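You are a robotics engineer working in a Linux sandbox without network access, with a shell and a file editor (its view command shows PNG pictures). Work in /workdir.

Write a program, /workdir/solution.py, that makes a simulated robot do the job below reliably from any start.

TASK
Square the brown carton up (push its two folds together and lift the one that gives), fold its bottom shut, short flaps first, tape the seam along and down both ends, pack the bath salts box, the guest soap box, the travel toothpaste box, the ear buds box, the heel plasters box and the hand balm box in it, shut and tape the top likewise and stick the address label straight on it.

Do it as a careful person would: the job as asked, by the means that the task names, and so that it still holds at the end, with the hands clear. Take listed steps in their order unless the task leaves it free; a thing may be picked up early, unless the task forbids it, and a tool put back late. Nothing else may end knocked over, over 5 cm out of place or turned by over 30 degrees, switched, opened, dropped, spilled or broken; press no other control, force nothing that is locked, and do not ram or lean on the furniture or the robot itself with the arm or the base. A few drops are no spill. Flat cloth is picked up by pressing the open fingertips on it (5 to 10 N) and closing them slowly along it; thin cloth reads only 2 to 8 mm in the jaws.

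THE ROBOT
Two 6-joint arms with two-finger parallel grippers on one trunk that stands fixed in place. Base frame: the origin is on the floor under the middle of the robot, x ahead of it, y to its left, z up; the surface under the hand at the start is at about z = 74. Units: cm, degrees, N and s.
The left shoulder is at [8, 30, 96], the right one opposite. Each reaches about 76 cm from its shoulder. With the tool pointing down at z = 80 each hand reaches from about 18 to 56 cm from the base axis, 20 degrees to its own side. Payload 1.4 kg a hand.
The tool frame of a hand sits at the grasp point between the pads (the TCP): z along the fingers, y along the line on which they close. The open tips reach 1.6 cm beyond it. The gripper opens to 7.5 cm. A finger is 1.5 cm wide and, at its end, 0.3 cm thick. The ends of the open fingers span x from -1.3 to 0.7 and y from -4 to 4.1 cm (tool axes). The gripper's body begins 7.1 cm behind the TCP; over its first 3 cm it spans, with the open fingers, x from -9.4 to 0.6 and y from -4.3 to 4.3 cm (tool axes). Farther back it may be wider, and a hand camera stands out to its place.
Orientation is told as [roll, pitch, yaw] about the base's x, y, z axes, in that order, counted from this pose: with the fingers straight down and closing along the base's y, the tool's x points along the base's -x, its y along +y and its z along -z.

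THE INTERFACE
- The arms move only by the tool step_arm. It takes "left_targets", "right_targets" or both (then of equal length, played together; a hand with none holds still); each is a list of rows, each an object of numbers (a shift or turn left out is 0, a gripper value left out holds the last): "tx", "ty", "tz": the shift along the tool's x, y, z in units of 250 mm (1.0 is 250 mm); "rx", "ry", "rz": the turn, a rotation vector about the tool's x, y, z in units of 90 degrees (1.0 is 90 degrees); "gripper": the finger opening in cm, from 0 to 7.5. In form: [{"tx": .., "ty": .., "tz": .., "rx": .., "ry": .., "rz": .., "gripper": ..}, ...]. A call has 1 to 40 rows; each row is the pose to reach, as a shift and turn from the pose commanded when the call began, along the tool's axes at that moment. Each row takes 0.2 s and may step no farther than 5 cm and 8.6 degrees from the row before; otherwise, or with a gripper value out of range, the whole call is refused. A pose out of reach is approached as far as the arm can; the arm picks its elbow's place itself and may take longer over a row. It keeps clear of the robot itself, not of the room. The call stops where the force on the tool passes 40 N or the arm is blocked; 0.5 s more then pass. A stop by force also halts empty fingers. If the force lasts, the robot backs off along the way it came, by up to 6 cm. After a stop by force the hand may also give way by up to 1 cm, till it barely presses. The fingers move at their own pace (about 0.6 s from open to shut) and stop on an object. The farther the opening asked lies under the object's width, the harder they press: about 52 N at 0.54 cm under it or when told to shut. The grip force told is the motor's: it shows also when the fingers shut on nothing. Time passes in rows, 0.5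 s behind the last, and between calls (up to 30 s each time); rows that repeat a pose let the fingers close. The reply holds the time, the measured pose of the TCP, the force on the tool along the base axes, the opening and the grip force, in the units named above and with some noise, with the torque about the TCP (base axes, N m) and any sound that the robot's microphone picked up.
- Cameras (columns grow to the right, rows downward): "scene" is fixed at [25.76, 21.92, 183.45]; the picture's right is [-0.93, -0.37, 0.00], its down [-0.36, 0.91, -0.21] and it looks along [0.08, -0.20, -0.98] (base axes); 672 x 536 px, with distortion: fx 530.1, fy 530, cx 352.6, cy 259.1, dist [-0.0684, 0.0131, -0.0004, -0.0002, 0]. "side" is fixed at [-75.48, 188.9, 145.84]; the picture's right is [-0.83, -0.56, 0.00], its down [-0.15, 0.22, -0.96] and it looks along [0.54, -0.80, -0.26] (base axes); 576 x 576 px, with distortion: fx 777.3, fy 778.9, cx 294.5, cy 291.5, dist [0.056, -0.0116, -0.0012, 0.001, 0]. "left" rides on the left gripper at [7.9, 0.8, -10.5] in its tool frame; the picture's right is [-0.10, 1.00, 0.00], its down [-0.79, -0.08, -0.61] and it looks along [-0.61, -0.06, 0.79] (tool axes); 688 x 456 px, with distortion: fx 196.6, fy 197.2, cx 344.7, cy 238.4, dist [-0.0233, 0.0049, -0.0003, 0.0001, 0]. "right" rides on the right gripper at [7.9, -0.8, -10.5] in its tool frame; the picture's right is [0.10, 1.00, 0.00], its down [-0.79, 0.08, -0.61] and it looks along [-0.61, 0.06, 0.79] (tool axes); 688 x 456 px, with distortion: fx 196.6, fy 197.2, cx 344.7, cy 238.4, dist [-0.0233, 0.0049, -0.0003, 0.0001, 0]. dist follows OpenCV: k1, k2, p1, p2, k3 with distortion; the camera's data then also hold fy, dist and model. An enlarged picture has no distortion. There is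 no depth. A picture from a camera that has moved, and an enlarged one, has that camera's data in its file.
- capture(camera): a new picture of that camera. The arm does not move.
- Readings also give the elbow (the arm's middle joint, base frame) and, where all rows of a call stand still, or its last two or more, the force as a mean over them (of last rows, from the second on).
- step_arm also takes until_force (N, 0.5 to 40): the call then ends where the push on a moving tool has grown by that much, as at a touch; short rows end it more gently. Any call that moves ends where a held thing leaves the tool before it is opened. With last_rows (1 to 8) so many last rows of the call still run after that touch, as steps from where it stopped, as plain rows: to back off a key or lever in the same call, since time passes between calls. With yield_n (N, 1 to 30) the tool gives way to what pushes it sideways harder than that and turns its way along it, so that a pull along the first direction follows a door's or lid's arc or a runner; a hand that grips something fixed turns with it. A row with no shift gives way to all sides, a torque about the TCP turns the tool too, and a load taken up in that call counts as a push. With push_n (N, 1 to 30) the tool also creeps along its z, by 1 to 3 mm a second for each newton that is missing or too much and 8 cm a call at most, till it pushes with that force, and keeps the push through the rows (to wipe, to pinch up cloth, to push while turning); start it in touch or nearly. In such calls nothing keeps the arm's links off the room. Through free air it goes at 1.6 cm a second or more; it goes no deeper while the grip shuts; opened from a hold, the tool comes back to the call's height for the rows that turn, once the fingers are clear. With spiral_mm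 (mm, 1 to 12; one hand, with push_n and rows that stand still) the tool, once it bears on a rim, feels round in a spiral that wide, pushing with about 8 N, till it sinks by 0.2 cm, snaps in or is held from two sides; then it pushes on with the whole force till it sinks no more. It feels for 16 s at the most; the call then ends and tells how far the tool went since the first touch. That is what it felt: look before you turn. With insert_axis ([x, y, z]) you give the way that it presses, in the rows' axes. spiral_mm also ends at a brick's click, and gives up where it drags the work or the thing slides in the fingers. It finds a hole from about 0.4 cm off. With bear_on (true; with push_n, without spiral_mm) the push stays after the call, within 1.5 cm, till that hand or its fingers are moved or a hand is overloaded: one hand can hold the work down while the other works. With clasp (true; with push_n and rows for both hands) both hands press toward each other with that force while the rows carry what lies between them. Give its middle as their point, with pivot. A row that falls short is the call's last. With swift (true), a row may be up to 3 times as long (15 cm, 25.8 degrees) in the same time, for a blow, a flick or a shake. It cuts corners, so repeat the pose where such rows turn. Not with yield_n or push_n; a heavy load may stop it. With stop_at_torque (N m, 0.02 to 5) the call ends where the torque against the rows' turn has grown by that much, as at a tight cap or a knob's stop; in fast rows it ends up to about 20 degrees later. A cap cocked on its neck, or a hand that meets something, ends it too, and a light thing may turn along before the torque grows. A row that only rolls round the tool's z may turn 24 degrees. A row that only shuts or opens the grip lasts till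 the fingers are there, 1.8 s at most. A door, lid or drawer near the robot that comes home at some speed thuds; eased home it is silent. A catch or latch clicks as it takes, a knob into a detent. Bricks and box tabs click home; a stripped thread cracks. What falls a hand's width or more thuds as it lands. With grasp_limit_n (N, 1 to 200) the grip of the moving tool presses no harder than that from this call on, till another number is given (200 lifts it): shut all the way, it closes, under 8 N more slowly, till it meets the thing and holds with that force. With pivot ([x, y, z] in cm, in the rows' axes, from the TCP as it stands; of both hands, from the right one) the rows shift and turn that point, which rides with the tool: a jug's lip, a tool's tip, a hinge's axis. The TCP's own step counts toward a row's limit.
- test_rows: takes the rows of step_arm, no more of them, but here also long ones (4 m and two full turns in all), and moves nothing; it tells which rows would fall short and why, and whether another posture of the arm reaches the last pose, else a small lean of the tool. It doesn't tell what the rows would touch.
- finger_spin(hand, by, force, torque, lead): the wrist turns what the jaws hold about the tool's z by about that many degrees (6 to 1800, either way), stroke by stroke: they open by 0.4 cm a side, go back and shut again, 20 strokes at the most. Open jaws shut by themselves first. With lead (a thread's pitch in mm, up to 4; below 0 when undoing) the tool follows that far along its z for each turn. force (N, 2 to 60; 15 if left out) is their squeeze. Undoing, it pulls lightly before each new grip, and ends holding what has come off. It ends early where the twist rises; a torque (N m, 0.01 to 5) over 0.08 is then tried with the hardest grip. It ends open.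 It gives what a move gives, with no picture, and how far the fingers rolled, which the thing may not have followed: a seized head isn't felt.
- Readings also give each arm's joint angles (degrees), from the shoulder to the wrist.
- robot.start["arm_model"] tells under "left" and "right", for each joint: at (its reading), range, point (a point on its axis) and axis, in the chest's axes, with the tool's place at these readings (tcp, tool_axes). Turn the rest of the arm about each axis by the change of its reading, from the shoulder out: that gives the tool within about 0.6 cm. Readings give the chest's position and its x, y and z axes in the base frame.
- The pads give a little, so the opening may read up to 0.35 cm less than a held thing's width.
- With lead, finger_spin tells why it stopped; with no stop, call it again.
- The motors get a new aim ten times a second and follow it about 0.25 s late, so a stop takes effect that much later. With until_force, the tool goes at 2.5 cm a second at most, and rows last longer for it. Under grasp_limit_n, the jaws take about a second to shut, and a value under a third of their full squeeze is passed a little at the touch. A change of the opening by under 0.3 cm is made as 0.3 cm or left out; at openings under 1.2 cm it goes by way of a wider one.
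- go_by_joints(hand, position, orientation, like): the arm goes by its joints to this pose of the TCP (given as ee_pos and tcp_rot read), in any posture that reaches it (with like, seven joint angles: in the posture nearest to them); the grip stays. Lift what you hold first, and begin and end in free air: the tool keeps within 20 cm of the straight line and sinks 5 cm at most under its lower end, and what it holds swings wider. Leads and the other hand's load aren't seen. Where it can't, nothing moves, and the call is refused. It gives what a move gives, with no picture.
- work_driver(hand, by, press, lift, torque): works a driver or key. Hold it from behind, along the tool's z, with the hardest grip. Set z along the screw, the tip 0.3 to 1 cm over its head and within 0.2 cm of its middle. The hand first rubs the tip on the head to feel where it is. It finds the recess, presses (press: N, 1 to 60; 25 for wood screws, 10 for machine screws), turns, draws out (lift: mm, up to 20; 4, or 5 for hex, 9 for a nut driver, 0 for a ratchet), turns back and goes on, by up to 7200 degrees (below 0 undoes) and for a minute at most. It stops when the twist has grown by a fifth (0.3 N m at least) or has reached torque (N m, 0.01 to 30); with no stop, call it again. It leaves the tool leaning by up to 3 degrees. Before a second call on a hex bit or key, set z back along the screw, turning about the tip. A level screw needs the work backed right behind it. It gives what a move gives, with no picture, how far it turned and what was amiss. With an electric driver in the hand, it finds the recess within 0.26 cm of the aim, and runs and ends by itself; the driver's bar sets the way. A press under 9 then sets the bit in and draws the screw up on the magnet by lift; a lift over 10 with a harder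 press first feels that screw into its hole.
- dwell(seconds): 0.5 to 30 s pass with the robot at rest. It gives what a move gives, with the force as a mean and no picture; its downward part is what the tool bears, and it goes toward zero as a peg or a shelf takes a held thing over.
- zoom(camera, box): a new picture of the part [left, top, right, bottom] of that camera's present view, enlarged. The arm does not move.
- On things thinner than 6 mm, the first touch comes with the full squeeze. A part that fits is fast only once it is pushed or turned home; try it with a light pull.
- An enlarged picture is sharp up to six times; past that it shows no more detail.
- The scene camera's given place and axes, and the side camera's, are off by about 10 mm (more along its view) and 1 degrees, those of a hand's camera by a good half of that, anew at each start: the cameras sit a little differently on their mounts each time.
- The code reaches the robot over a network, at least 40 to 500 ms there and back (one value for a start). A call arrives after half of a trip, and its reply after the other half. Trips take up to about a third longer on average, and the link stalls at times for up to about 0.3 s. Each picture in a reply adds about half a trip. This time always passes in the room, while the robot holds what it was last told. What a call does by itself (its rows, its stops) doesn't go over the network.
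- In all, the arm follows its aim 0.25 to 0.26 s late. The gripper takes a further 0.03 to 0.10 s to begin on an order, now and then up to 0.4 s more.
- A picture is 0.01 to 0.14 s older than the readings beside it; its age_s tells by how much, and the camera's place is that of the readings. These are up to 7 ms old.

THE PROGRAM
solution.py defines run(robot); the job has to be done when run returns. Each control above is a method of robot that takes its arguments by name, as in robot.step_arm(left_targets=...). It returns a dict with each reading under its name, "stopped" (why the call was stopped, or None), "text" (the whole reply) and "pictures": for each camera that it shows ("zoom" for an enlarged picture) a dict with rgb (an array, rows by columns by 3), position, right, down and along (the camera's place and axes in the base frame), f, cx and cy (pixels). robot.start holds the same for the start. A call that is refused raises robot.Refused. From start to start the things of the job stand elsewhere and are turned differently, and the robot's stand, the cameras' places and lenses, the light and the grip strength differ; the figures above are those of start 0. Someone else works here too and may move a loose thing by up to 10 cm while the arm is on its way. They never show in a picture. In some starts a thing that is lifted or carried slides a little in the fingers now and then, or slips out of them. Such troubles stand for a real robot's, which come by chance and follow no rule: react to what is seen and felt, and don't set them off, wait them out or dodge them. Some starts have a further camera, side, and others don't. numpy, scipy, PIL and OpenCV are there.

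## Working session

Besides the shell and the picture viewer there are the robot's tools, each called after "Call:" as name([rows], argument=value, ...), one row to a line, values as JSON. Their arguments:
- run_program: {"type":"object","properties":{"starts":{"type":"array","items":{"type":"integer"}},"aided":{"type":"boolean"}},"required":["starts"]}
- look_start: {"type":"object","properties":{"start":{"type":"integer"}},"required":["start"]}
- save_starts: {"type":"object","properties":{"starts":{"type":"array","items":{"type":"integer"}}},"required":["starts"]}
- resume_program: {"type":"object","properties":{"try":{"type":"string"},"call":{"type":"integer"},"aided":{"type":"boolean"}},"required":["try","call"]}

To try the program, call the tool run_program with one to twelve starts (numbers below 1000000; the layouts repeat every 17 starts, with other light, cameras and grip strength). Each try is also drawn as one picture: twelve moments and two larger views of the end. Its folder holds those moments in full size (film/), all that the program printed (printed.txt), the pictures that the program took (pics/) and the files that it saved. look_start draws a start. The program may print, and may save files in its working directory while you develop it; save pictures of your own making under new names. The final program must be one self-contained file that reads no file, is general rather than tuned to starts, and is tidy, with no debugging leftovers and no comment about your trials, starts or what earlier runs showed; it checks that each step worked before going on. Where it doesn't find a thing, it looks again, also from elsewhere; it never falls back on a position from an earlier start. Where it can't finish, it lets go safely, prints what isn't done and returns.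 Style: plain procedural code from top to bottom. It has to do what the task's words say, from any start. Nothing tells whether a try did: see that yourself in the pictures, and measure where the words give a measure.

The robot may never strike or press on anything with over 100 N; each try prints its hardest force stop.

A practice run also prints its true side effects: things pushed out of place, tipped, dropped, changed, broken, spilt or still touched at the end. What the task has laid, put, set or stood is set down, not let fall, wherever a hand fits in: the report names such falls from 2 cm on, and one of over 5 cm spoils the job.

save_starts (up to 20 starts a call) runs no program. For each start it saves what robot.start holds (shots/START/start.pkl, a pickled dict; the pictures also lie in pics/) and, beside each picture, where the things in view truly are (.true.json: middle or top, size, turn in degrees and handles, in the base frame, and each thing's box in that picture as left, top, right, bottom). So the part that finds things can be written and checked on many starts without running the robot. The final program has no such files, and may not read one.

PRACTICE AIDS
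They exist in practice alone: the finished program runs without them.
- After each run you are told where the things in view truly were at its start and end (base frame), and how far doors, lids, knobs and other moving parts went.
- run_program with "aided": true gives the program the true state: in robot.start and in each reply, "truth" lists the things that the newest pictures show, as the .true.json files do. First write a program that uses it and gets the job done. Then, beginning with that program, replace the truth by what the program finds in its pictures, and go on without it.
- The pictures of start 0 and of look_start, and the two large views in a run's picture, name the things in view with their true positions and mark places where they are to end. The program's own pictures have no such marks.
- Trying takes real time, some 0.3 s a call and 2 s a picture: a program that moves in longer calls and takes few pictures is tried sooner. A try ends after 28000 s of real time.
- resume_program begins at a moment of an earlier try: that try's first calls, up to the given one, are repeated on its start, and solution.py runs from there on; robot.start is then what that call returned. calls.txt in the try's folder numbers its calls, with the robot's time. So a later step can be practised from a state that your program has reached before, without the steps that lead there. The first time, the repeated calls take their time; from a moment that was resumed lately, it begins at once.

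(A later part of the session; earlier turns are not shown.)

```bash
cd /workdir && cat src/find.py
```

```text
# ---------------------------------------------------------------- finding things and calibrating

def thing(colours, parts, height, width=5.0, round=(), solid=None, anchor=np.zeros(3)):
    """Its colours and parts, the height of its frame, the width and middle of its patch of colour, and the blocks to keep clear of."""
    return SimpleNamespace(colours=colours, parts=parts, height=height, width=width, round=round, solid=solid or parts, anchor=anchor)


BOX_SIZES = {"heel plasters box": (7.5, 5.0, 2.4), "travel toothpaste box": (11.5, 3.4, 2.8), "guest soap box": (8.2, 5.2, 3.0),
             "bath salts box": (8.8, 5.2, 4.0), "hand balm box": (5.6, 4.8, 4.0), "ear buds box": (7.8, 4.8, 3.8)}
BOX_COLOURS = ("red pink", "white green", "purple", "white pink", "yellow", "blue pink")
LABEL = block((0, 0, 0), (3.8, 5.7, 0.02))
THINGS = {
    "carton": thing("brown tape", carton_shape(90.0, (0.0,) * 8), TABLE + 0.62, 25),
    "leaflet": thing("white brown tape", [block((0, -2.95, 0), (21, 0.2, 14.85), turn(X, -26.8))], 87.3),
    "gun": thing("red tape", [block((-9, -1.7, -0.4), (6.35, 1.1, 2.1)), block((3.6, 0.9, 0.1), (5.3, 5.3, 2.4)),
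                              block((3.6, 0.9, 2.55), (3.65, 3.65, 0.05)), block((14.17, -5.05, 0.1), (1.2, 1.2, 2.6))], 76.9, 10,
                 round=(1, 2, 3), anchor=vec(3.6, 0.9, 0)),
    "label": thing("white", [LABEL], 81.5, 8, solid=[LABEL, block((0, 2.6, -3.8), (6, 5.9, 3.7))]),
    **{name: thing(colours, [block((0, 0, 0), np.array(size) / 2)], TABLE + size[2] / 2)
       for (name, size), colours in zip(BOX_SIZES.items(), BOX_COLOURS)}}
ON_TABLE = np.array([1.0, 1, 0, 0, 0, 4])
FLAW_SPREAD = {"scene": np.array([0.7, 0.7, 2.0, 0.8, 0.8, 0.8]),
               **{hand: np.array([0.4, 0.4, 0.5, 2.2, 1.5, 3.5, 0.4, 0.4, 1.1, 0.4, 0.4, 0.4, 0.2, 0.25, 0.3, 0.2, 0.4, 0]) for hand in HANDS}}
# Postures of the left arm from which its camera sees the table; the right arm takes their mirror images.
SURVEY = np.array([(35, 6, 152, -50, 70, 86), (8, 28, 120, 75, 65, -99), (25, 30, 102, 76, 56, 54), (-45, 44, 74, 77, -19, 73),
                   (-44, 57, 47, 69, -23, 108), (-51, 54, 37, 75, -34, -91), (-64, 14, 158, -75, -27, -99), (-66, -1, 158, -40, -76, 47)], float)


def note(name, pose):
    if name == "carton":
        note_carton(pose, S.shear)
    else:
        S.pose[name], S.blocks[name] = pose[:2], blocks_at(pose, THINGS[name].solid)


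def forget(name):
    if name in S.pose:
        S.former[name] = S.pose.pop(name)
    for key in CARTON_PARTS if name == "carton" else [name]:
        S.blocks.pop(key, None)


def surroundings(name, by=3.0):
    """Points round a thing, that far out."""
    return (corners_of(name)[:, None] + by * vec(*grid((-1, 1), (-1, 1), (-0.3, 0.3)))).reshape(-1, 3)


def without_others(view, name):
    """A view with all known things but one left out."""
    taken = sum((silhouette(view, known, corners_of(known))[0] for known in THINGS if known in S.pose and known != name), np.uint8(~view.free))
    return SimpleNamespace(**{**vars(view), "free": view.free & (cv2.dilate(taken, np.ones((2, 2))) == 0)})


def patches(views, name):
    """Places where the views have a patch of a thing's colours."""
    places, votes = vec(*np.meshgrid(np.arange(10, 92), np.arange(-72, 72)), THINGS[name].height), 0
    for view in views:
        pixels, depth = project(view.coarse, view_pose(view), places)
        layers = np.dstack([share_of(view, THINGS[name].colours) * view.free, view.free])
        votes = votes + cv2.remap(layers, pixels.astype(np.float32), None, cv2.INTER_LINEAR) * (depth > 5)[..., None]
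    near, wide = (cv2.GaussianBlur(votes[..., 0] / (votes[..., 1] + 0.2), (0, 0), k * THINGS[name].width) for k in (0.35, 1.0))
    peaks = (near - wide == cv2.dilate(near - wide, np.ones((5, 5)))) & (near - wide > 0.04)
    return places[peaks][np.argsort((wide - near)[peaks])[:6]]


def quality_of(views, name):
    quality, in_sight = likeness(views, name)
    return quality @ in_sight / (in_sight.sum() + 0.05)


def find(name, views, axes=turn(Z, np.arange(0, 180, 30.0)), places=None):
    """Search views for a thing that is turned about one of these ways; gives how well it fits, or 0."""
    whole, views, tries, results = views, [without_others(view, name) for view in views], [], [(0, None)]
    places = patches(views, name) if places is None else places
    for place, R in itertools.product([*places, *([point_of(S.former[name], THINGS[name].anchor)] if name in S.former else [])], axes):
        S.pose[name] = place - R @ THINGS[name].anchor, R
        tries.append((outline_score(views, [name]), S.pose[name]))
    for _, S.pose[name] in sorted(tries, key=lambda one: -one[0])[:4]:
        climb(lambda changes: outline_score(views, [name], changes), name, 2 * ON_TABLE)
        if quality_of(views, name) > 0.2:
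            edges = snap_to_edges(whole, [name], {name: 3 * ON_TABLE})[name]
            results.append(((quality_of(views, name) + edges) * (edges > 0.45), S.pose[name]))
    fit, pose = max(results, key=lambda one: one[0])
    S.pose.pop(name, None)
    if fit:
        note(name, pose)
    else:
        forget(name)
    return fit


def flat_axes(heading):
    """The carton's axes when it lies on its front wall with its bottom to the robot."""
    along = toward(heading)
    return axes_of(along, -Z, np.cross(along, -Z))


HINTS = {"carton": [flat_axes(np.arange(-135, -44, 15.0))], "label": [turn(Z, np.arange(-150, -29, 30.0))],
         "leaflet": [turn(Z, vec(-90)), vec(*grid(np.arange(66, 100, 6), np.arange(-30, 31, 10), 87.3))],
         "gun": [turn(Z, np.arange(0, 360, 20.0))]}


def find_all(views):
    """Search views for all things that are not known yet; of the two white boxes, the one that fits better comes first."""
    white = {name: 0 for name in BOX_SIZES if "white" in THINGS[name].colours and name not in S.pose}
    for name in THINGS:
        if name not in S.pose and name not in white:
            find(name, views, *HINTS.get(name, ()))
    for name in white:
        white[name] = find(name, views)
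        forget(name)
    for name in sorted(white, key=white.get, reverse=True):
        find(name, views)


def found():
    return [name for name in THINGS if name in S.pose]


def calibrate(scene_views, hand_views):
    """Fit the flaws of arms and cameras and the places of all things to the views."""
    find_all(scene_views)
    for hand in HANDS:
        own = [view for view in hand_views if view.camera == hand]
        climb(lambda changes: outline_score(own, found(), changes), hand, np.r_[2, 2, 2, 3, 3, 3, np.zeros(12)], 2)
    views = scene_views + hand_views
    snap_to_edges(views, found(), {**FLAW_SPREAD, **{name: 3 * ON_TABLE for name in found()}}, (2.0, 1.6, 1.2, 0.8, 0.5))
    for name in ("leaflet", *BOX_SIZES):
        forget(name)
    find_all(views)
    return snap_to_edges(views, found(), {**FLAW_SPREAD, **{name: 3 * ON_TABLE for name in found()}}, (1.2, 1.0, 0.8, 0.6, 0.5, 0.35, 0.35))


def survey():
    """Look at the table from above and from both hands, to find the things and the flaws of arms and cameras."""
    S.blocks["unknown"] = [block((70, 0, 78), (52, 80, 4.5)), block((75, 0, 90), (15, 60, 14))]
    fingers(left=0, right=0)
    park(*sorted(HANDS, key=lambda hand: -abs(where(hand)[0][1])))
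    scene_views, hand_views = shoot("scene"), []
    for hand in HANDS:
        for q in SURVEY * np.where(np.isin(range(6), (0, 4, 5)), SIDE[hand], 1):
            go(hand, forward(hand, q))
            rest()
            hand_views += shoot(hand)
        park(hand)
    S.blocks.pop("unknown")
    return calibrate(scene_views, hand_views)
```

```bash
cd /workdir && cat src/shapes.py src/plan.py && cat tools/sv.py tools/lib.py tmp/s16.py tmp/s14.py tmp/s4.py
```

```text
# ---------------------------------------------------------------- shapes and clearance

# Balls (x, y, z, radius) in the tool frame that cover a finger, y from its inner face, and the rest of the hand.
FINGER = np.array([
    (0.25, 0.15, 1.3, 0.3), (-0.6, 0.15, 1.3, 0.3), (0.2, 0.3, 0.2, 0.4), (-0.7, 0.3, 0.2, 0.4), (-1.6, 0.3, 0.2, 0.4),
    (0.1, 0.5, -1.2, 0.5), (-1.3, 0.5, -1.2, 0.5), (-2.7, 0.5, -1.2, 0.5), (-0.1, 0.8, -2.7, 0.75),
    (-2.0, 0.8, -2.7, 0.75), (-3.8, 0.8, -2.7, 0.75), (-0.3, 1.2, -4.3, 1.0), (-2.6, 1.2, -4.3, 1.0),
    (-4.9, 1.2, -4.3, 1.0), (-0.4, 1.7, -6.2, 1.1), (-2.5, 1.7, -6.2, 1.1), (-4.6, 1.7, -6.2, 1.1),
    (-6.6, 1.7, -6.0, 1.1), (-8.6, 1.7, -6.5, 1.1)])
PALM = np.array(
    [(x, y, -8.3, 1.3) for x in (-8.3, -5.7, -3.1, -0.5) for y in (-3.3, -1.1, 1.1, 3.3)]
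    + [(-4.4, 0, -11.5, 3.0), (-4.4, 0, -14.5, 3.0), (-8.2, 0, -10.4, 1.8), (-4.4, 0, -17.0, 3.6)]
    + [(x, 0, -12.6, 0.8) for x in (-0.5, 1.0, 2.5, 4.0, 5.5, 7.0)] + [(8.5, 0, -12.1, 2.0)])
TIP = vec(-0.2, 0, 1.6)


def moved(balls, pose):
    centres = pose[0][..., None, :] + balls[:, :3] @ transposed(pose[1])
    return np.concatenate([centres, np.broadcast_to(balls[:, 3:], centres.shape[:-1] + (1,))], -1)


def hand_balls(opening, behind=9.0):
    """Balls of the hand in its own frame, with only those of the fingers that lie behind a given z."""
    finger = FINGER[FINGER[:, 2] < behind] + (0, opening / 2, 0, 0)
    return np.vstack([finger, finger * (1, -1, 1, 1), PALM])


def arm_balls(hand, q):
    (shoulder, elbow, bend, wrist, centre, _), _ = arm_chain(hand, q)
    motor = centre + 6.5 * turn(Z, q[..., 0]) @ turn(Y, q[..., 1:4].sum(-1) - 180) @ X
    links = ((0.8 * shoulder + 0.2 * elbow, elbow, 4, 4.5), (elbow, bend, 1, 6.0), (elbow, elbow, 1, 7.5),
             (bend, wrist, 5, 4.2), (wrist, centre, 2, 3.9), (wrist, motor, 2, 3.1), (centre, motor, 2, 3.1))
    centres = np.stack([a + (b - a) * (k + 1) / n for a, b, n, _ in links for k in range(n)], -2)
    radii = np.array([[r] for _, _, n, r in links for _ in range(n)])
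    return np.concatenate([centres, np.broadcast_to(radii, centres.shape[:-1] + (1,))], -1)


def body_balls(hand, pose, local):
    """Balls of the whole arm, from those that ride with its tool."""
    return np.concatenate([moved(local, pose), arm_balls(hand, joints_at(hand, pose))], -2)


def block(centre, half, R=np.eye(3)):
    return np.asarray(centre, float), R, np.asarray(half, float)


def blocks_at(pose, blocks):
    return [(*compose(pose, one), one[2]) for one in blocks]


def clearance(balls, blocks):
    """The least distance between some balls and some blocks."""
    least = np.full(balls.shape[:-2], 99.0)
    points = balls[..., :3].reshape(-1, 3)
    low, high = points.min(0, initial=999), points.max(0, initial=-999)
    for centre, R, half in blocks:
        if (abs(centre - (low + high) / 2) < abs(R) @ half + (high - low) / 2 + 9).all():
            x, y, z = abs(R.T @ (points - centre).T) - half[:, None]
            outside = np.sqrt(np.maximum(x, 0) ** 2 + np.maximum(y, 0) ** 2 + np.maximum(z, 0) ** 2)
            distance = outside + np.minimum(np.maximum(x, np.maximum(y, z)), 0)
            least = np.minimum(least, (distance.reshape(balls.shape[:-1]) - balls[..., 3]).min(-1))
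    return least


def apart(a, b):
    """The least distance between two sets of balls."""
    p, q = a[..., :3], b[..., :3]
    squares = (p * p).sum(-1)[..., None] + (q * q).sum(-1)[..., None, :] - 2 * p @ transposed(q)
    return (np.sqrt(np.maximum(squares, 0)) - a[..., 3:] - b[..., None, :, 3]).min((-1, -2))


TABLE_TOP = block((70, 0, TABLE - 5), (55, 90, 5))
STAND = block((0, 0, 86.3), (18.5, 42.5, 3.2))
MAST = block((-2.5, 0, 125), (4, 4, 40))

# The carton's frame: x to its right wall, y to its front wall, z to its top. Its shear is 90 when square.
WALL = 0.35
LONG, WIDE, HIGH = 11.35, 7.85, 5.05
FLAP = 7.55
SHORT_FACES, LONG_FACES = ("left", "right"), ("back", "front")
ENDS = {"top": 1.0, "bottom": -1.0}


def wall_frame(face, shear=90.0):
    """A wall's middle and its outward normal in the carton's frame."""
    c, s = cos_sin(shear)
    sign = 1.0 if face in ("right", "front") else -1.0
    inner, out = ((LONG - WALL) * X, np.array([s, c, 0])) if face in SHORT_FACES else ((WIDE - WALL) * np.array([-c, s, 0]), Y)
    return sign * (inner + WALL / 2 * out), sign * out


def flap_frame(face, end, angle, shear=90.0):
    """A flap's pose in the carton's frame: x along its hinge, y to its free edge, z out of its outer face."""
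    middle, out = wall_frame(face, shear)
    up = ENDS[end] * Z
    c, s = cos_sin(vec(angle))
    edge, normal = c * up - s * out, c * out + s * up
    return middle + up * (HIGH - WALL * (face in SHORT_FACES)), axes_of(np.cross(edge, normal), edge, normal)


def flap_block(face, end, angle, shear=90.0):
    hinge, axes = flap_frame(face, end, angle, shear)
    return block(hinge + axes[:, 1] * FLAP / 2, (7.2 if face in SHORT_FACES else 10.7, FLAP / 2, WALL / 2), axes)


def carton_parts(flaps, shear=90.0):
    """Blocks of the walls and of each flap; flaps maps (face, end) to an angle from the wall's line."""
    parts = {"walls": []}
    for face in SHORT_FACES + LONG_FACES:
        middle, out = wall_frame(face, shear)
        half = (WIDE - WALL, HIGH - WALL, WALL / 2) if face in SHORT_FACES else (LONG - WALL, HIGH, WALL / 2)
        parts["walls"].append(block(middle, half, axes_of(np.cross(Z, out), Z, out)))
        for end in ENDS:
            parts[face, end] = [flap_block(face, end, flaps.get((face, end), 0.0), shear)]
    return parts


CARTON_PARTS = tuple(carton_parts({}))


def note_carton(pose, shear=90.0):
    S.pose["carton"], S.shear = pose[:2], shear
    for name, blocks in carton_parts(S.flaps, shear).items():
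        S.blocks[name] = blocks_at(pose, blocks)


def standing(x, y, heading, end):
    """The carton's pose when it stands with this end up: on its open top flaps, or on its shut bottom."""
    along, top = toward(heading), ENDS[end] * Z
    return vec(x, y, TABLE + HIGH + (WALL / 2 if end == "top" else FLAP)), axes_of(along, np.cross(top, along), top)


# ---------------------------------------------------------------- planning

PARK = {hand: (vec(15, 58 * SIDE[hand], 100), aim(70 * SIDE[hand], 30)) for hand in HANDS}
JOINT_SWEEP = np.array([1.0, 1.0, 0.8, 0.45, 0.35, 0.25])


def orientations():
    """Tool axes spread evenly over all that do not point upward."""
    rings = [(heading, lean) for lean in range(0, 85, 12)
             for heading in np.linspace(0, 360, 1 + int(30 * cos_sin(lean)[1]), endpoint=False)]
    return np.array([aim(heading, lean, heading + np.arange(0, 360, 15.0)) for heading, lean in rings]).reshape(-1, 3, 3)


ORIENTATIONS = orientations()


def room(*without):
    """The blocks of everything that stands about, but for the things named."""
    return [TABLE_TOP, STAND, MAST] + [one for name, blocks in S.blocks.items() if name not in without for one in blocks]


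def riding(hand, opening=None):
    """The balls of a hand and of what it carries, in its own frame."""
    return np.vstack([hand_balls(gap(hand) if opening is None else opening), S.carried.get(hand, np.zeros((0, 4)))])


def margin(hand, pose, local, blocks, neighbour=None):
    """How much room poses leave: to the joints' ends (a cm for six degrees), to blocks and to other balls."""
    result = np.array(slack(hand, pose) / 6)
    fine = result > 0
    if fine.any():
        balls = body_balls(hand, [np.broadcast_to(pose[0], fine.shape + (3,))[fine],
                                  np.broadcast_to(pose[1], fine.shape + (3, 3))[fine]], local)
        free = clearance(balls, blocks)
        if neighbour is not None:
            free = np.minimum(free, apart(balls, neighbour) - 1.0)
        result[fine] = np.minimum(result[fine], free)
    return np.where(fine, result, result - 5)


def smoothest(hand, stages):
    """From options (poses and their margins) for each stage of a move, the series that has room and turns least."""
    cost, last, trail = None, None, []
    for poses, margins in stages:
        own = np.maximum(2.0 - margins, 0) ** 2 + 20 * np.maximum(0.3 - margins, 0)
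        kept = np.argsort(own)[:1500]
        q = joints_at(hand, pick(poses, kept))[:, 3:] / 30
        before = None
        if last is None:
            cost = own[kept]
        else:
            way = (q * q).sum(1)[:, None] + (last * last).sum(1) - 2 * q @ last.T
            total = cost + way + way ** 2
            before = total.argmin(1)
            cost = total.min(1) + own[kept]
        trail.append((kept, before))
        last = q
    k, chosen = cost.argmin(), []
    for kept, before in reversed(trail):
        chosen.insert(0, kept[k])
        k = None if before is None else before[k]
    return [pick(poses, k) for (poses, _), k in zip(stages, chosen)], min(m[k] for (_, m), k in zip(stages, chosen))


def route(a, b, clear):
    """Joint angles that lead from a to b through free air."""
    def passable(p, q):
        return clear(np.linspace(p, q, 2 + int(abs((q - p) * JOINT_SWEEP).sum() / 2.5))[1:]).all()

    def link(tree, q):
        ranked = sorted(tree, key=lambda path: abs(np.diff(path + [q], axis=0) * JOINT_SWEEP).sum())
        return next((path + [q] for path in ranked[:6] if passable(path[-1], q)), None)

    if passable(a, b):
        return [b]
    rng = np.random.default_rng(0)
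    trees = [[[a]], [[b]]]
    for spread in (5, 8, 12, 16, 20, 25, 25, 25):
        samples = a + (b - a) * rng.uniform(-0.1, 1.1, (80, 1)) + rng.normal(0, spread, (80, 6)) / np.sqrt(JOINT_SWEEP)
        samples = np.clip(samples, JOINT_LOW + 4, JOINT_HIGH - 4)
        for q in samples[clear(samples)]:
            links = [link(tree, q) for tree in trees]
            if all(links):
                return links[0][1:] + links[1][-2::-1]
            for tree, path in zip(trees, links):
                tree += [path] if path else []
    raise Trouble("the arm finds no free way")


def go(hand, pose, without=(), wanted=2.0):
    """Go to a pose by the joints, keeping clear of the room and of the other arm."""
    if slack(hand, pose) < -2:
        raise Trouble("a place is out of reach")
    blocks, local = room(*without), riding(hand)
    neighbour = body_balls(other(hand), where(other(hand)), riding(other(hand)))
    ends = np.array([joints_at(hand, aimed(hand)), joints_at(hand, pose)])

    def distance(q):
        balls = body_balls(hand, pose_at(hand, q), local)
        return np.minimum(clearance(balls, blocks), apart(balls, neighbour) - 1.0)

    def clear(q):
        near_ends = at_ends + 0.15 * abs((q[:, None] - ends) * JOINT_SWEEP).sum(-1)
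        return distance(q) >= np.minimum(wanted, near_ends.min(1))

    at_ends = distance(ends) - 0.3
    corners = [ends[0]] + route(*ends, clear)
    path = [pose_at(hand, q) for a, b in zip(corners, corners[1:]) for q in np.linspace(a, b, 2 + int(abs(b - a).max() / 4))[1:]]
    if not move(**{hand: path[:-1] + [pose]}, step=4.0, swing=7.5):
        raise Trouble("the arm met something on its way")
    if hand in S.unsure:
        reset_aim(hand)


def park(*hands):
    for hand in hands:
        go(hand, PARK[hand])


def lift(by, *hands, step=2.0):
    return move(**{hand: [shifted(aimed(hand)[:2], by)] for hand in hands}, step=step)
exec(open('/workdir/tools/lib.py').read())
import glob,sys,time
NAMES={'brown carton':'carton','red tape gun':'gun','address label':'label','packing leaflet':'leaflet'}
class Fake:
    pass
def load(f):
    L=pickle.load(open(f,'rb')); r=Fake(); r.start=dict(L['start']); r.start['pictures']={'scene':L['scene'],**{h:dict(L['mounts'][h],rgb=L['views'][0]['pic']['rgb']) for h in HANDS}}
    begin(r); S.flaps={}; S.shear=2.0; begin_seeing()
    S.now=dict(S.now); 
    for h in HANDS: S.now[h+'_ee_pos']=PARK[h][0]; S.now[h+'_tcp_rot']=Rotation.from_matrix(PARK[h][1]@TOOL_DOWN).as_euler('xyz',degrees=True); S.now[h+'_finger_gap']=0
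    return L
def overlay(view,rgb,names,s=1.5):
    im=cv2.resize(np.clip(view.rgb-8,0,255).astype(np.uint8),None,fx=s,fy=s,interpolation=cv2.INTER_CUBIC)
    for n in names:
        k,line,*_=edge_profiles(view,n,{},0.4,others_than(n))
        for u in line[:,12]: cv2.circle(im,tuple(((u+0.5)*s*16-8).astype(int)),16,(0,255,0),-1,cv2.LINE_AA,4)
    return im
def undist(p): return cv2.undistort(p['rgb'],lens_of(p),np.array(p['dist'])) if 'dist' in p else p['rgb']
def hand_views(L):
    out=[]; keep=S.now
    for v in L['views']:
        S.now=v['now']; out.append(make_view(v['hand'],v['pic']))
    S.now=keep; return out
def zoom_views(L):
    out=[]
    for n,p in L['zooms'].items(): out.append(make_view('scene',p)); out[-1].name=NAMES.get(n,n)
    return out
def sheet(ims,cols,f='tmp/a.png',w=1900):
    H=max(i.shape[0] for i in ims); W=max(i.shape[1] for i in ims)
    ims=[np.pad(i,((0,H-i.shape[0]),(0,W-i.shape[1]),(0,0))) for i in ims]; ims+=[np.zeros_like(ims[0])]*(-len(ims)%cols)
    im=np.vstack([np.hstack(ims[k:k+cols]) for k in range(0,len(ims),cols)]); s=min(1,w/im.shape[1])
    Image.fromarray(cv2.resize(im,None,fx=s,fy=s,interpolation=cv2.INTER_AREA)).save(f)
def set_truth(T):
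    for k,t in T.items():
        n=NAMES.get(k,k)
        if n not in THINGS: continue
        p=np.array(t['centre'])
        if n=='carton': R=flat_axes(t['yaw']); note(n,(p-R@wall_frame('front',S.shear)[0],R))
        else: note(n,(vec(p[0],p[1],THINGS[n].height),turn(Z,t['yaw'])))
FINGER_ENDS=vec(0.65,(0,0),1.6)
def find_finger_ends(hand, views):
    """The pixels at the ends of the open fingers, which stay dark in all of a hand's views."""
    bright, ends = np.max([view.rgb[..., 1] for view in views], 0).astype(np.float32), []
    for place in project(views[0].lens, S.mount[hand], FINGER_ENDS)[0]:
        patch = cv2.resize(cv2.getRectSubPix(bright, (41, 41), tuple(place)), None, fx=5, fy=5, interpolation=cv2.INTER_CUBIC)
        rows, columns = np.nonzero(patch < np.percentile(patch, (3, 50)).mean())
        ends.append(place + (vec(columns[rows < rows.min() + 10].mean(), rows.min()) - 102) / 5)
    return np.array(ends)


COL={'table':(150,150,120),'floor':(160,110,100),'dark':(30,30,30),'white':(255,255,255),'brown':(150,90,20),'tape':(255,130,0),'red':(255,0,0),'pink':(255,130,180),'purple':(150,0,200),'blue':(0,60,255),'yellow':(255,255,0),'green':(0,200,0)}
def cmap(v,s=3.7):
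    im=(v.colours@np.array([COL[e[0]] for e in PALETTE],np.float32)); im[~v.free]=im[~v.free]*0.3+(0,90,90)
    return cv2.resize(im.astype(np.uint8),None,fx=s,fy=s,interpolation=cv2.INTER_NEAREST)
import json
def read_pic(f):
    p=json.load(open(f[:-4]+'.json')); p['rgb']=np.array(Image.open(f).convert('RGB')); return p
def set_now(h,pose,g=0):
    S.now[h+'_ee_pos']=pose[0]; S.now[h+'_tcp_rot']=Rotation.from_matrix(pose[1]@TOOL_DOWN).as_euler('xyz',degrees=True); S.now[h+'_finger_gap']=g
def start_truth(n):
    T={}
    for k in (n%17,n%17+17):
        for f in glob.glob(f'shots/{k}/pics/*.true.json'): T.update({t['name']:t for t in json.load(open(f))['things']})
    return T
def load_run(d):
    n=int(d.rstrip('/').split('start')[1]); r=Fake(); r.start=pickle.load(open(f'shots/{n}/start.pkl','rb')); begin(r); begin_seeing(); S.now=dict(S.now); sc,H=[],[]
    for f in sorted(glob.glob(d+'/pics/*.png')):
        k,cam=os.path.basename(f)[:-4].split('_')
        if k=='000' or len(H)==16: continue
        p=read_pic(f)
        for h in HANDS: set_now(h,compose(told_pose(p),invert(S.mount[h])) if h==cam else PARK[h])
        (sc if cam=='scene' else H).append(make_view(cam,p))
    return sc,H,start_truth(n)
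import os
os.chdir('/workdir')
_src=''.join(open(f'src/{p}.py').read() for p in open('src/ORDER').read().split())+open('src/dev.py').read()
exec(compile(_src,'lib','exec'))
S.flaw={h:np.zeros(18) for h in HANDS}; S.goal,S.load,S.carried,S.pose,S.blocks,S.flaps={},{},{},{},{},{}
exec(open('/workdir/tools/sv.py').read())
for d in sys.argv[1:]:
    sc,H,T=load_run(d); t=time.time(); find_all(sc); first=[n[:5] for n in THINGS if n not in S.pose]; q=calibrate(sc,H)
    print(d[5:],round(time.time()-t),first,errors(T),'\n    ',' '.join(f"{k[:2]}{x*100:.0f}" for k,x in q.items()), S.pose.get('leaflet',[0])[0])
    pickle.dump((S.flaw,S.pose),open(f'tmp/cal_{d.split("start")[1]}.pkl','wb'))
exec(open('/workdir/tools/sv.py').read())
_q=quality_of; last=[None]
def quality_of(views,name):
    r=_q(views,name)
    if name[:4] in sys.argv[2:]:
        s=f"{len(views)} {name[:5]} {S.pose[name][0][:2].round(0)} {heading_of(S.pose[name][1][:,0]):.0f} q={r:.2f} e={E[0]:.2f}"
        if s!=last[0]: print(s)
        last[0]=s
    E[0]=0
    return r
_s=snap_to_edges; E=[0]
def snap_to_edges(views,names,*a):
    r=_s(views,names,*a); E[0]=r[names[0]]
    if len(names)>1: print(' '.join(f"{k[:2]}{x*100:.0f}" for k,x in r.items()))
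    return r
sc,H,T=load_run(f'runs/078_start{sys.argv[1]}'); calibrate(sc,H)
print([(k,t['centre'],t['yaw']) for k,t in T.items() if NAMES.get(k,k)[:4] in sys.argv[2:]])
exec(open('/workdir/tools/sv.py').read())
for f in sorted(glob.glob('runs/077_start'+sys.argv[1]+'/survey.pkl')):
    L=load(f); t=time.time(); v=make_view('scene',L['scene']); Zs=zoom_views(L) if len(sys.argv)>2 else []; H=hand_views(L)
    q=calibrate([v]+Zs,H)
    print(f[9:17],round(time.time()-t),errors(L['truth'])); print('   ',' '.join(f"{k[:5]} {x:.2f}/{quality_of([v]+H,k):.2f}" for k,x in q.items()), S.pose.get('leaflet',[0])[0])
    for h in []:
        own=[x for x in H if x.camera==h]; e=find_finger_ends(h,own)[:1]; M=true_mount(h); d=rays(own[0].lens,M,e)[0]; print("  ",S.flaw[h].round(1),(M[0]+d*(1.6-M[0][2])/d[2])[:2])
```

```bash
cd /workdir && cat src/dev.py && cat exp/e53.py
```

```text
# ---------------------------------------------------------------- DEV harness
import pickle, os, traceback, time
from PIL import Image
np.set_printoptions(precision=2, suppress=True, linewidth=200, legacy="1.25")
cs = cos_sin


class Counter:
    def __init__(self, robot, n=0):
        self._r = robot; self.n = n; self.start = robot.start; self.Refused = robot.Refused
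        self.truth = {}
        self._t(robot.start)

    def _t(self, r):
        if r.get("truth"):
            self.truth = {k: t for k, t in self.truth.items() if "now" not in t}
        for t in r.get("truth") or []:
            self.truth[t["name"]] = t

    def __getattr__(self, name):
        f = getattr(self._r, name)
        def call(**k):
            try:
                r = f(**k)
            finally:
                self.n += 1
            self._t(r)
            for key in r:
                if "sound" in key or "heard" in key: print(f"  [call {self.n} {key}: {r[key]}]")
            if r.get("stopped"):
                print(f"  [call {self.n} {name}: {r['stopped'][:110]}]")
            for l in r.get("text", "").split("\n"):
                if name != "test_rows" and any(w in l for w in ("short", "clear of", "reach")): print(f"  [call {self.n} text: {l[:250]}]")
            return r
        return call


def checkpoint(name):
    d = {k: v for k, v in S.__dict__.items() if k != "robot"}
    d["now"] = {k: v for k, v in S.now.items() if k not in ("pictures", "truth")}
    d.pop("debug", None)
    if "wide" in d: d["wide"] = {k: dict(p, rgb=np.zeros(p["rgb"].shape[:2] + (0,), np.uint8)) for k, p in S.wide.items()}
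    pickle.dump((S.robot.n, d), open(f"ck_{name}.pkl", "wb"))
    print(f"== checkpoint {name} at call {S.robot.n} t={S.now['clock']}")


def dev_begin(robot, resume=None):
    if resume:
        n, d = pickle.loads(resume)
        S.__dict__.update(d)
        S.robot = Counter(robot, n)
        for k in ('carried', 'pose', 'blocks', 'flaps'): S.__dict__.setdefault(k, {})
        S.__dict__.setdefault('unsure', set())
        S.__dict__.setdefault('lead', {h: np.zeros(6) for h in HANDS})
        S.load = {h: l for h, l in S.__dict__.get('load', {}).items() if l[0]}
    else:
        begin(Counter(robot)); S.flaps = {}


def show(tag="", hands=HANDS):
    for h in hands:
        p, R = where(h); a = aimed(h)
        print(f"{S.robot.n} {tag} {h[0]} tip={(p + R @ TIP).round(1)} lag={(a[0] - p).round(1)} F={force(h).round(0)} gap={gap(h)}".replace("  ", " "))


def project_dev(pic, P):
    A = np.array([pic["right"], pic["down"], pic["along"]])
    c = (np.atleast_2d(P) - pic["position"]) @ A.T
    x = c[:, :2] / c[:, 2:]
    if "dist" in pic:
        r2 = (x ** 2).sum(1, keepdims=True)
        x = x * (1 + pic["dist"][0] * r2 + pic["dist"][1] * r2 ** 2)
    return x * pic["f"] + [pic["cx"], pic["cy"]]


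def snap(name, centre=None, size=40, cams=("scene", "side")):
    """Save enlarged pictures round a point."""
    ims = []
    for cam in cams:
        if cam in ("left", "right"):
            ims.append(S.robot.capture(camera=cam)["pictures"][cam]["rgb"]); continue
        if cam not in S.cams:
            continue
        c = S.cams[cam]
        u = project_dev(c, centre)[0]
        w = size / np.linalg.norm(np.array(centre) - c["position"]) * c["f"] / 2
        H, W = c["shape"]
        u = np.clip(u, [w, w * 0.8], [W - w, H - w * 0.8])
        box = [int(max(0, u[0] - w)), int(max(0, u[1] - w * 0.8)), int(min(W, u[0] + w)), int(min(H, u[1] + w * 0.8))]
        ims.append(S.robot.zoom(camera=cam, box=box)["pictures"]["zoom"]["rgb"])
    ims = [cv2.resize(i, (int(i.shape[1] * 480 / i.shape[0]), 480), interpolation=cv2.INTER_AREA) for i in ims]
    Image.fromarray(np.hstack(ims)).save(f"s_{name}.png")


def dev_cams(robot):
    S.cams = {k: dict({a: b for a, b in p.items() if a != "rgb"}, shape=p["rgb"].shape[:2]) for k, p in robot.start["pictures"].items() if k in ("scene", "side")}


def close_up(name, hand, point, size):
    """Enlarged hand camera picture round a point."""
    c = S.robot.capture(camera=hand)["pictures"][hand]
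    u = project_dev(c, point)[0]
    w = size / np.linalg.norm(np.array(point) - c["position"]) * c["f"] / 2
    H, W = c["rgb"].shape[:2]
    box = [int(max(0, u[0] - w)), int(max(0, u[1] - w * 0.75)), int(min(W, u[0] + w)), int(min(H, u[1] + w * 0.75))]
    try:
        z = S.robot.zoom(camera=hand, box=box)["pictures"]["zoom"]
    except Exception as e:
        print("zoom failed", box, e); z = c
    Image.fromarray(z["rgb"]).save(f"s_{name}.png")
    return z


def theta():
    T = S.robot.truth
    for k, t in T.items():
        if k.endswith("left wall") or k.endswith("right wall"): return t["now"]
        if k.endswith("back wall"): return round(180 - t["now"], 1)


DEV_FLAW = {5: {'left': [-0.37, 0.13, 0.82, -1.18, -1.64, -0.31, 1.19, -0.23, -1.32, -0.06, -0.0, 0.06, 0.01, -0.23, 0.19, 0.16, -0.29, -0.09], 'right': [-0.0, -0.76, 1.48, -2.72, 0.21, -0.03, -0.72, 0.24, -0.02, 0.11, -0.7, -0.03, -0.35, 0.16, 0.3, -0.46, -0.4, -0.0]}, 3: {'left': [-0.04, 1.27, -0.53, -0.17, -0.16, 4.14, -0.69, 0.56, 1.04, -0.71, -0.46, 0.21, -0.27, -0.14, 0.3, -0.04, -0.35, -0.01], 'right': [0.4, -0.1, 1.24, -0.88, 0.87, 7.08, -1.11, 0.29, 1.06, 0.18, -0.32, 0.37, 0.14, -0.72, 0.14, -0.07, -0.9, 0.1]}, 9: {'left': [-0.42, -0.06, 0.19, -1.52, -2.53, -2.87, -0.1, -0.01, -0.28, 0.16, 0.13, -0.23, -0.69, -0.29, -0.0, 0.26, -0.51, -0.1], 'right': [0.34, 0.07, 0.73, -1.53, 1.29, -1.33, 1.68, 0.33, -1.1, -0.52, 0.34, -0.24, -0.14, 0.26, 0.32, -0.21, -0.09, 0.08]}}


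def dev_flaw(n):
    S.flaw = {h: np.array(DEV_FLAW[n][h]) for h in HANDS}


def fl(tag=''):
    c = S.robot.truth.get('brown carton', {})
    print(S.robot.n, tag, " ".join("".join(w[0] for w in k.split()[2:]) + f"={t['now']:.0f}" for k, t in sorted(S.robot.truth.items()) if 'now' in t and abs(t['now']) > 0.7), c.get('centre'), c.get('yaw'), c.get('tilt'))


def true_carton(refresh=True, tag=None):
    if refresh:
        S.robot.truth = {}
        for c in list(S.cams) + (list(HANDS) if refresh == 2 else []): S.robot.capture(camera=c)
    T = S.robot.truth; A = []; B = []; th = theta() or S.shear
    if 'brown carton' in T: A.append(wall_frame('front', th)[0]); B.append(T['brown carton']['centre'])
    for w in SHORT_FACES + LONG_FACES:
        if f'brown carton {w} wall' in T: A.append(wall_frame(w, th)[0]); B.append(T[f'brown carton {w} wall']['centre'])
        for e in ENDS:
            t = T.get(f'brown carton {w} {e} flap')
            if t: A.append(flap_frame(w, e, 0, th)[0]); B.append(t['pivot']); S.flaps[w, e] = t['now']
    if 'brown carton inside' in T: A.append(vec(0, 0, -4.5)); B.append(T['brown carton inside']['top'])
    A = np.array(A); B = np.array(B)
    if len(A) < 3 or np.linalg.svd(A - A.mean(0))[1][1] < 2:
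        print('few truth points', len(A))
        if len(A) and 'carton' in S.pose:
            R = S.pose['carton'][1]; note_carton((B.mean(0) - R @ A.mean(0), R), th)
        return S.pose.get('carton')
    R = Rotation.align_vectors(B - B.mean(0), A - A.mean(0))[0].as_matrix()
    O = B.mean(0) - R @ A.mean(0)
    note_carton((O, R), th)
    if tag is not None:
        print(f"{S.robot.n} C {tag} O={O.round(1)} hd={heading_of(R[:, 0]):.0f} e3={R[:,2].round(2)} th={th:.0f} err={abs(A @ R.T + O - B).max():.1f} " +
              " ".join(k[0][0] + k[1][0] + f"={a:.0f}" for k, a in sorted(S.flaps.items()) if abs(a) > 0.7))
    return O, R


def true_things():
    for name, t in S.robot.truth.items():
        if name.endswith(' box'):
            S.pose[name] = np.array(t['centre']), turn(Z, t['yaw']); S.blocks[name] = blocks_at(S.pose[name], [block((0, 0, 0), np.array(t['size']) / 2)])
        if name == 'address label':
            S.pose['label'] = np.array(t['centre']), turn(Z, t['yaw']); S.blocks['feeder'] = blocks_at(S.pose['label'], [block((0, 1.5, -3.75), (7, 8, 3.9))])


def desc(hand, P):
    z = P[1][:, 2]
    return f"(hd {heading_of(z):.0f} lean {np.degrees(np.arccos(-z[2])):.0f} q {joints_at(hand, P)[3:].round(0)})"


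def gt(tag=''):
    """roller place in seam coordinates, by the readings and by the truth"""
    t = seam_direction(); o = roller_spot(None, 0, 0); B = np.array([t, np.cross(Z, t), Z])
    G = compose(where('right'), invert(GUN_GRIPS['reversed']))
    beta = np.degrees(np.arctan2(-G[1][:, 0] @ t, -G[1][2, 0]))
    g = S.robot.truth.get('red tape gun'); c = S.robot.truth.get('brown carton', {})
    print(S.robot.n, tag, 'roller', (B @ (point_of(G, ROLLER) - o)).round(1), f'b={beta:.0f}', 'C', c.get('centre'), c.get('yaw'))


def look(name=None):
    """dev: true poses from a scene picture"""
    S.robot.truth = {}
    S.robot.capture(camera='scene')
    for n, t in S.robot.truth.items():
        if n == name: note_box(n, (np.array(t['centre']), turn(Z, t['yaw']))); print('  look', n[:6], t['centre'], t['yaw'], t.get('tilt'))


def upright_carton():
    t = S.robot.truth.get('brown carton'); i = S.robot.truth.get('brown carton inside')
    if t:
        hd = t['yaw']; old = heading_of(S.pose['carton'][1][:, 0]); print('  carton', t['centre'], t['yaw'], t.get('tilt'), i and i['top'], 'model', S.pose['carton'][0], old.round())


def contents():
    D = invert(deck())
    for n in BOXES:
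        t = S.robot.truth.get(n)
        if t and norm(point_of(D, np.array(t['centre']))) < 14: print('   in', n[:6], point_of(D, np.array(t['centre'])).round(1), wrap(t['yaw'] - heading_of(deck()[1][:, 0]), 180).round(), t.get('tilt'))


def sync_upright(tag=''):
    look(); t = S.robot.truth.get('brown carton')
    if not t: look(); S.robot.capture(camera='side'); t = S.robot.truth.get('brown carton')
    fl(tag)
    if t: note_carton(standing(*(np.array(t['centre']) - 7.675 * toward(t['yaw'] + 90))[:2], t['yaw'], 'top'), 90)


def peek(name, hand, eye, target, size):
    """dev: hand camera close-up from a place"""
    cam = vec(7.9, 0.8 * SIDE[hand], -10.5)
    R = ORIENTATIONS[ORIENTATIONS @ unit(vec(0.05, 0, 1)) @ unit(target - eye) > 0.96]
    poses = eye - R @ cam, R
    m = margin(hand, poses, riding(hand), room(), body_balls(other(hand), where(other(hand)), riding(other(hand))))
    k = m.argmax(); print('peek', name, m[k].round(1))
    if m[k] > 0.3:
        go(hand, pick(poses, k)); close_up(name, hand, target, size)


NAMES = {'brown carton': 'carton', 'red tape gun': 'gun', 'address label': 'label', 'packing leaflet': 'leaflet'}


def errors(T=None, only=None):
    out = []
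    for k, t in (T or S.robot.truth).items():
        n = NAMES.get(k, k)
        if n not in THINGS or only and n not in only: continue
        if n not in S.pose: out.append(n[:5] + ' MISSING'); continue
        p, R = S.pose[n]
        if n == 'carton': p = point_of((p, R), wall_frame('front', S.shear)[0])
        e = p - t['centre']; out.append(f"{n[:5]} {e[0]:.1f},{e[1]:.1f},{wrap(heading_of(R[:,0])-t['yaw'],180 if 'box' in n else 360):.0f}")
    return '|'.join(sorted(out))


_make_view = make_view
REC = []


def make_view(camera, picture):
    """dev: keep every picture for offline work"""
    if REC is not None and hasattr(S.robot, 'n'):
        REC.append(dict(camera=camera, n=S.robot.n, pic=dict(picture, rgb=cv2.imencode('.png', picture['rgb'])[1]), now={k: v for k, v in S.now.items() if k not in ('pictures', 'truth', 'text')}))
    return _make_view(camera, picture)


def dump(name):
    pickle.dump(dict(rec=REC[:], truth=dict(S.robot.truth)), open(f'rec_{name}.pkl', 'wb')); REC.clear()
def main():
    t=time.time(); begin_seeing(); q=survey()
    print(errors()); print(' '.join(f'{k[:5]} {v:.2f}' for k,v in q.items()),round(time.time()-t)); dump('survey')
```

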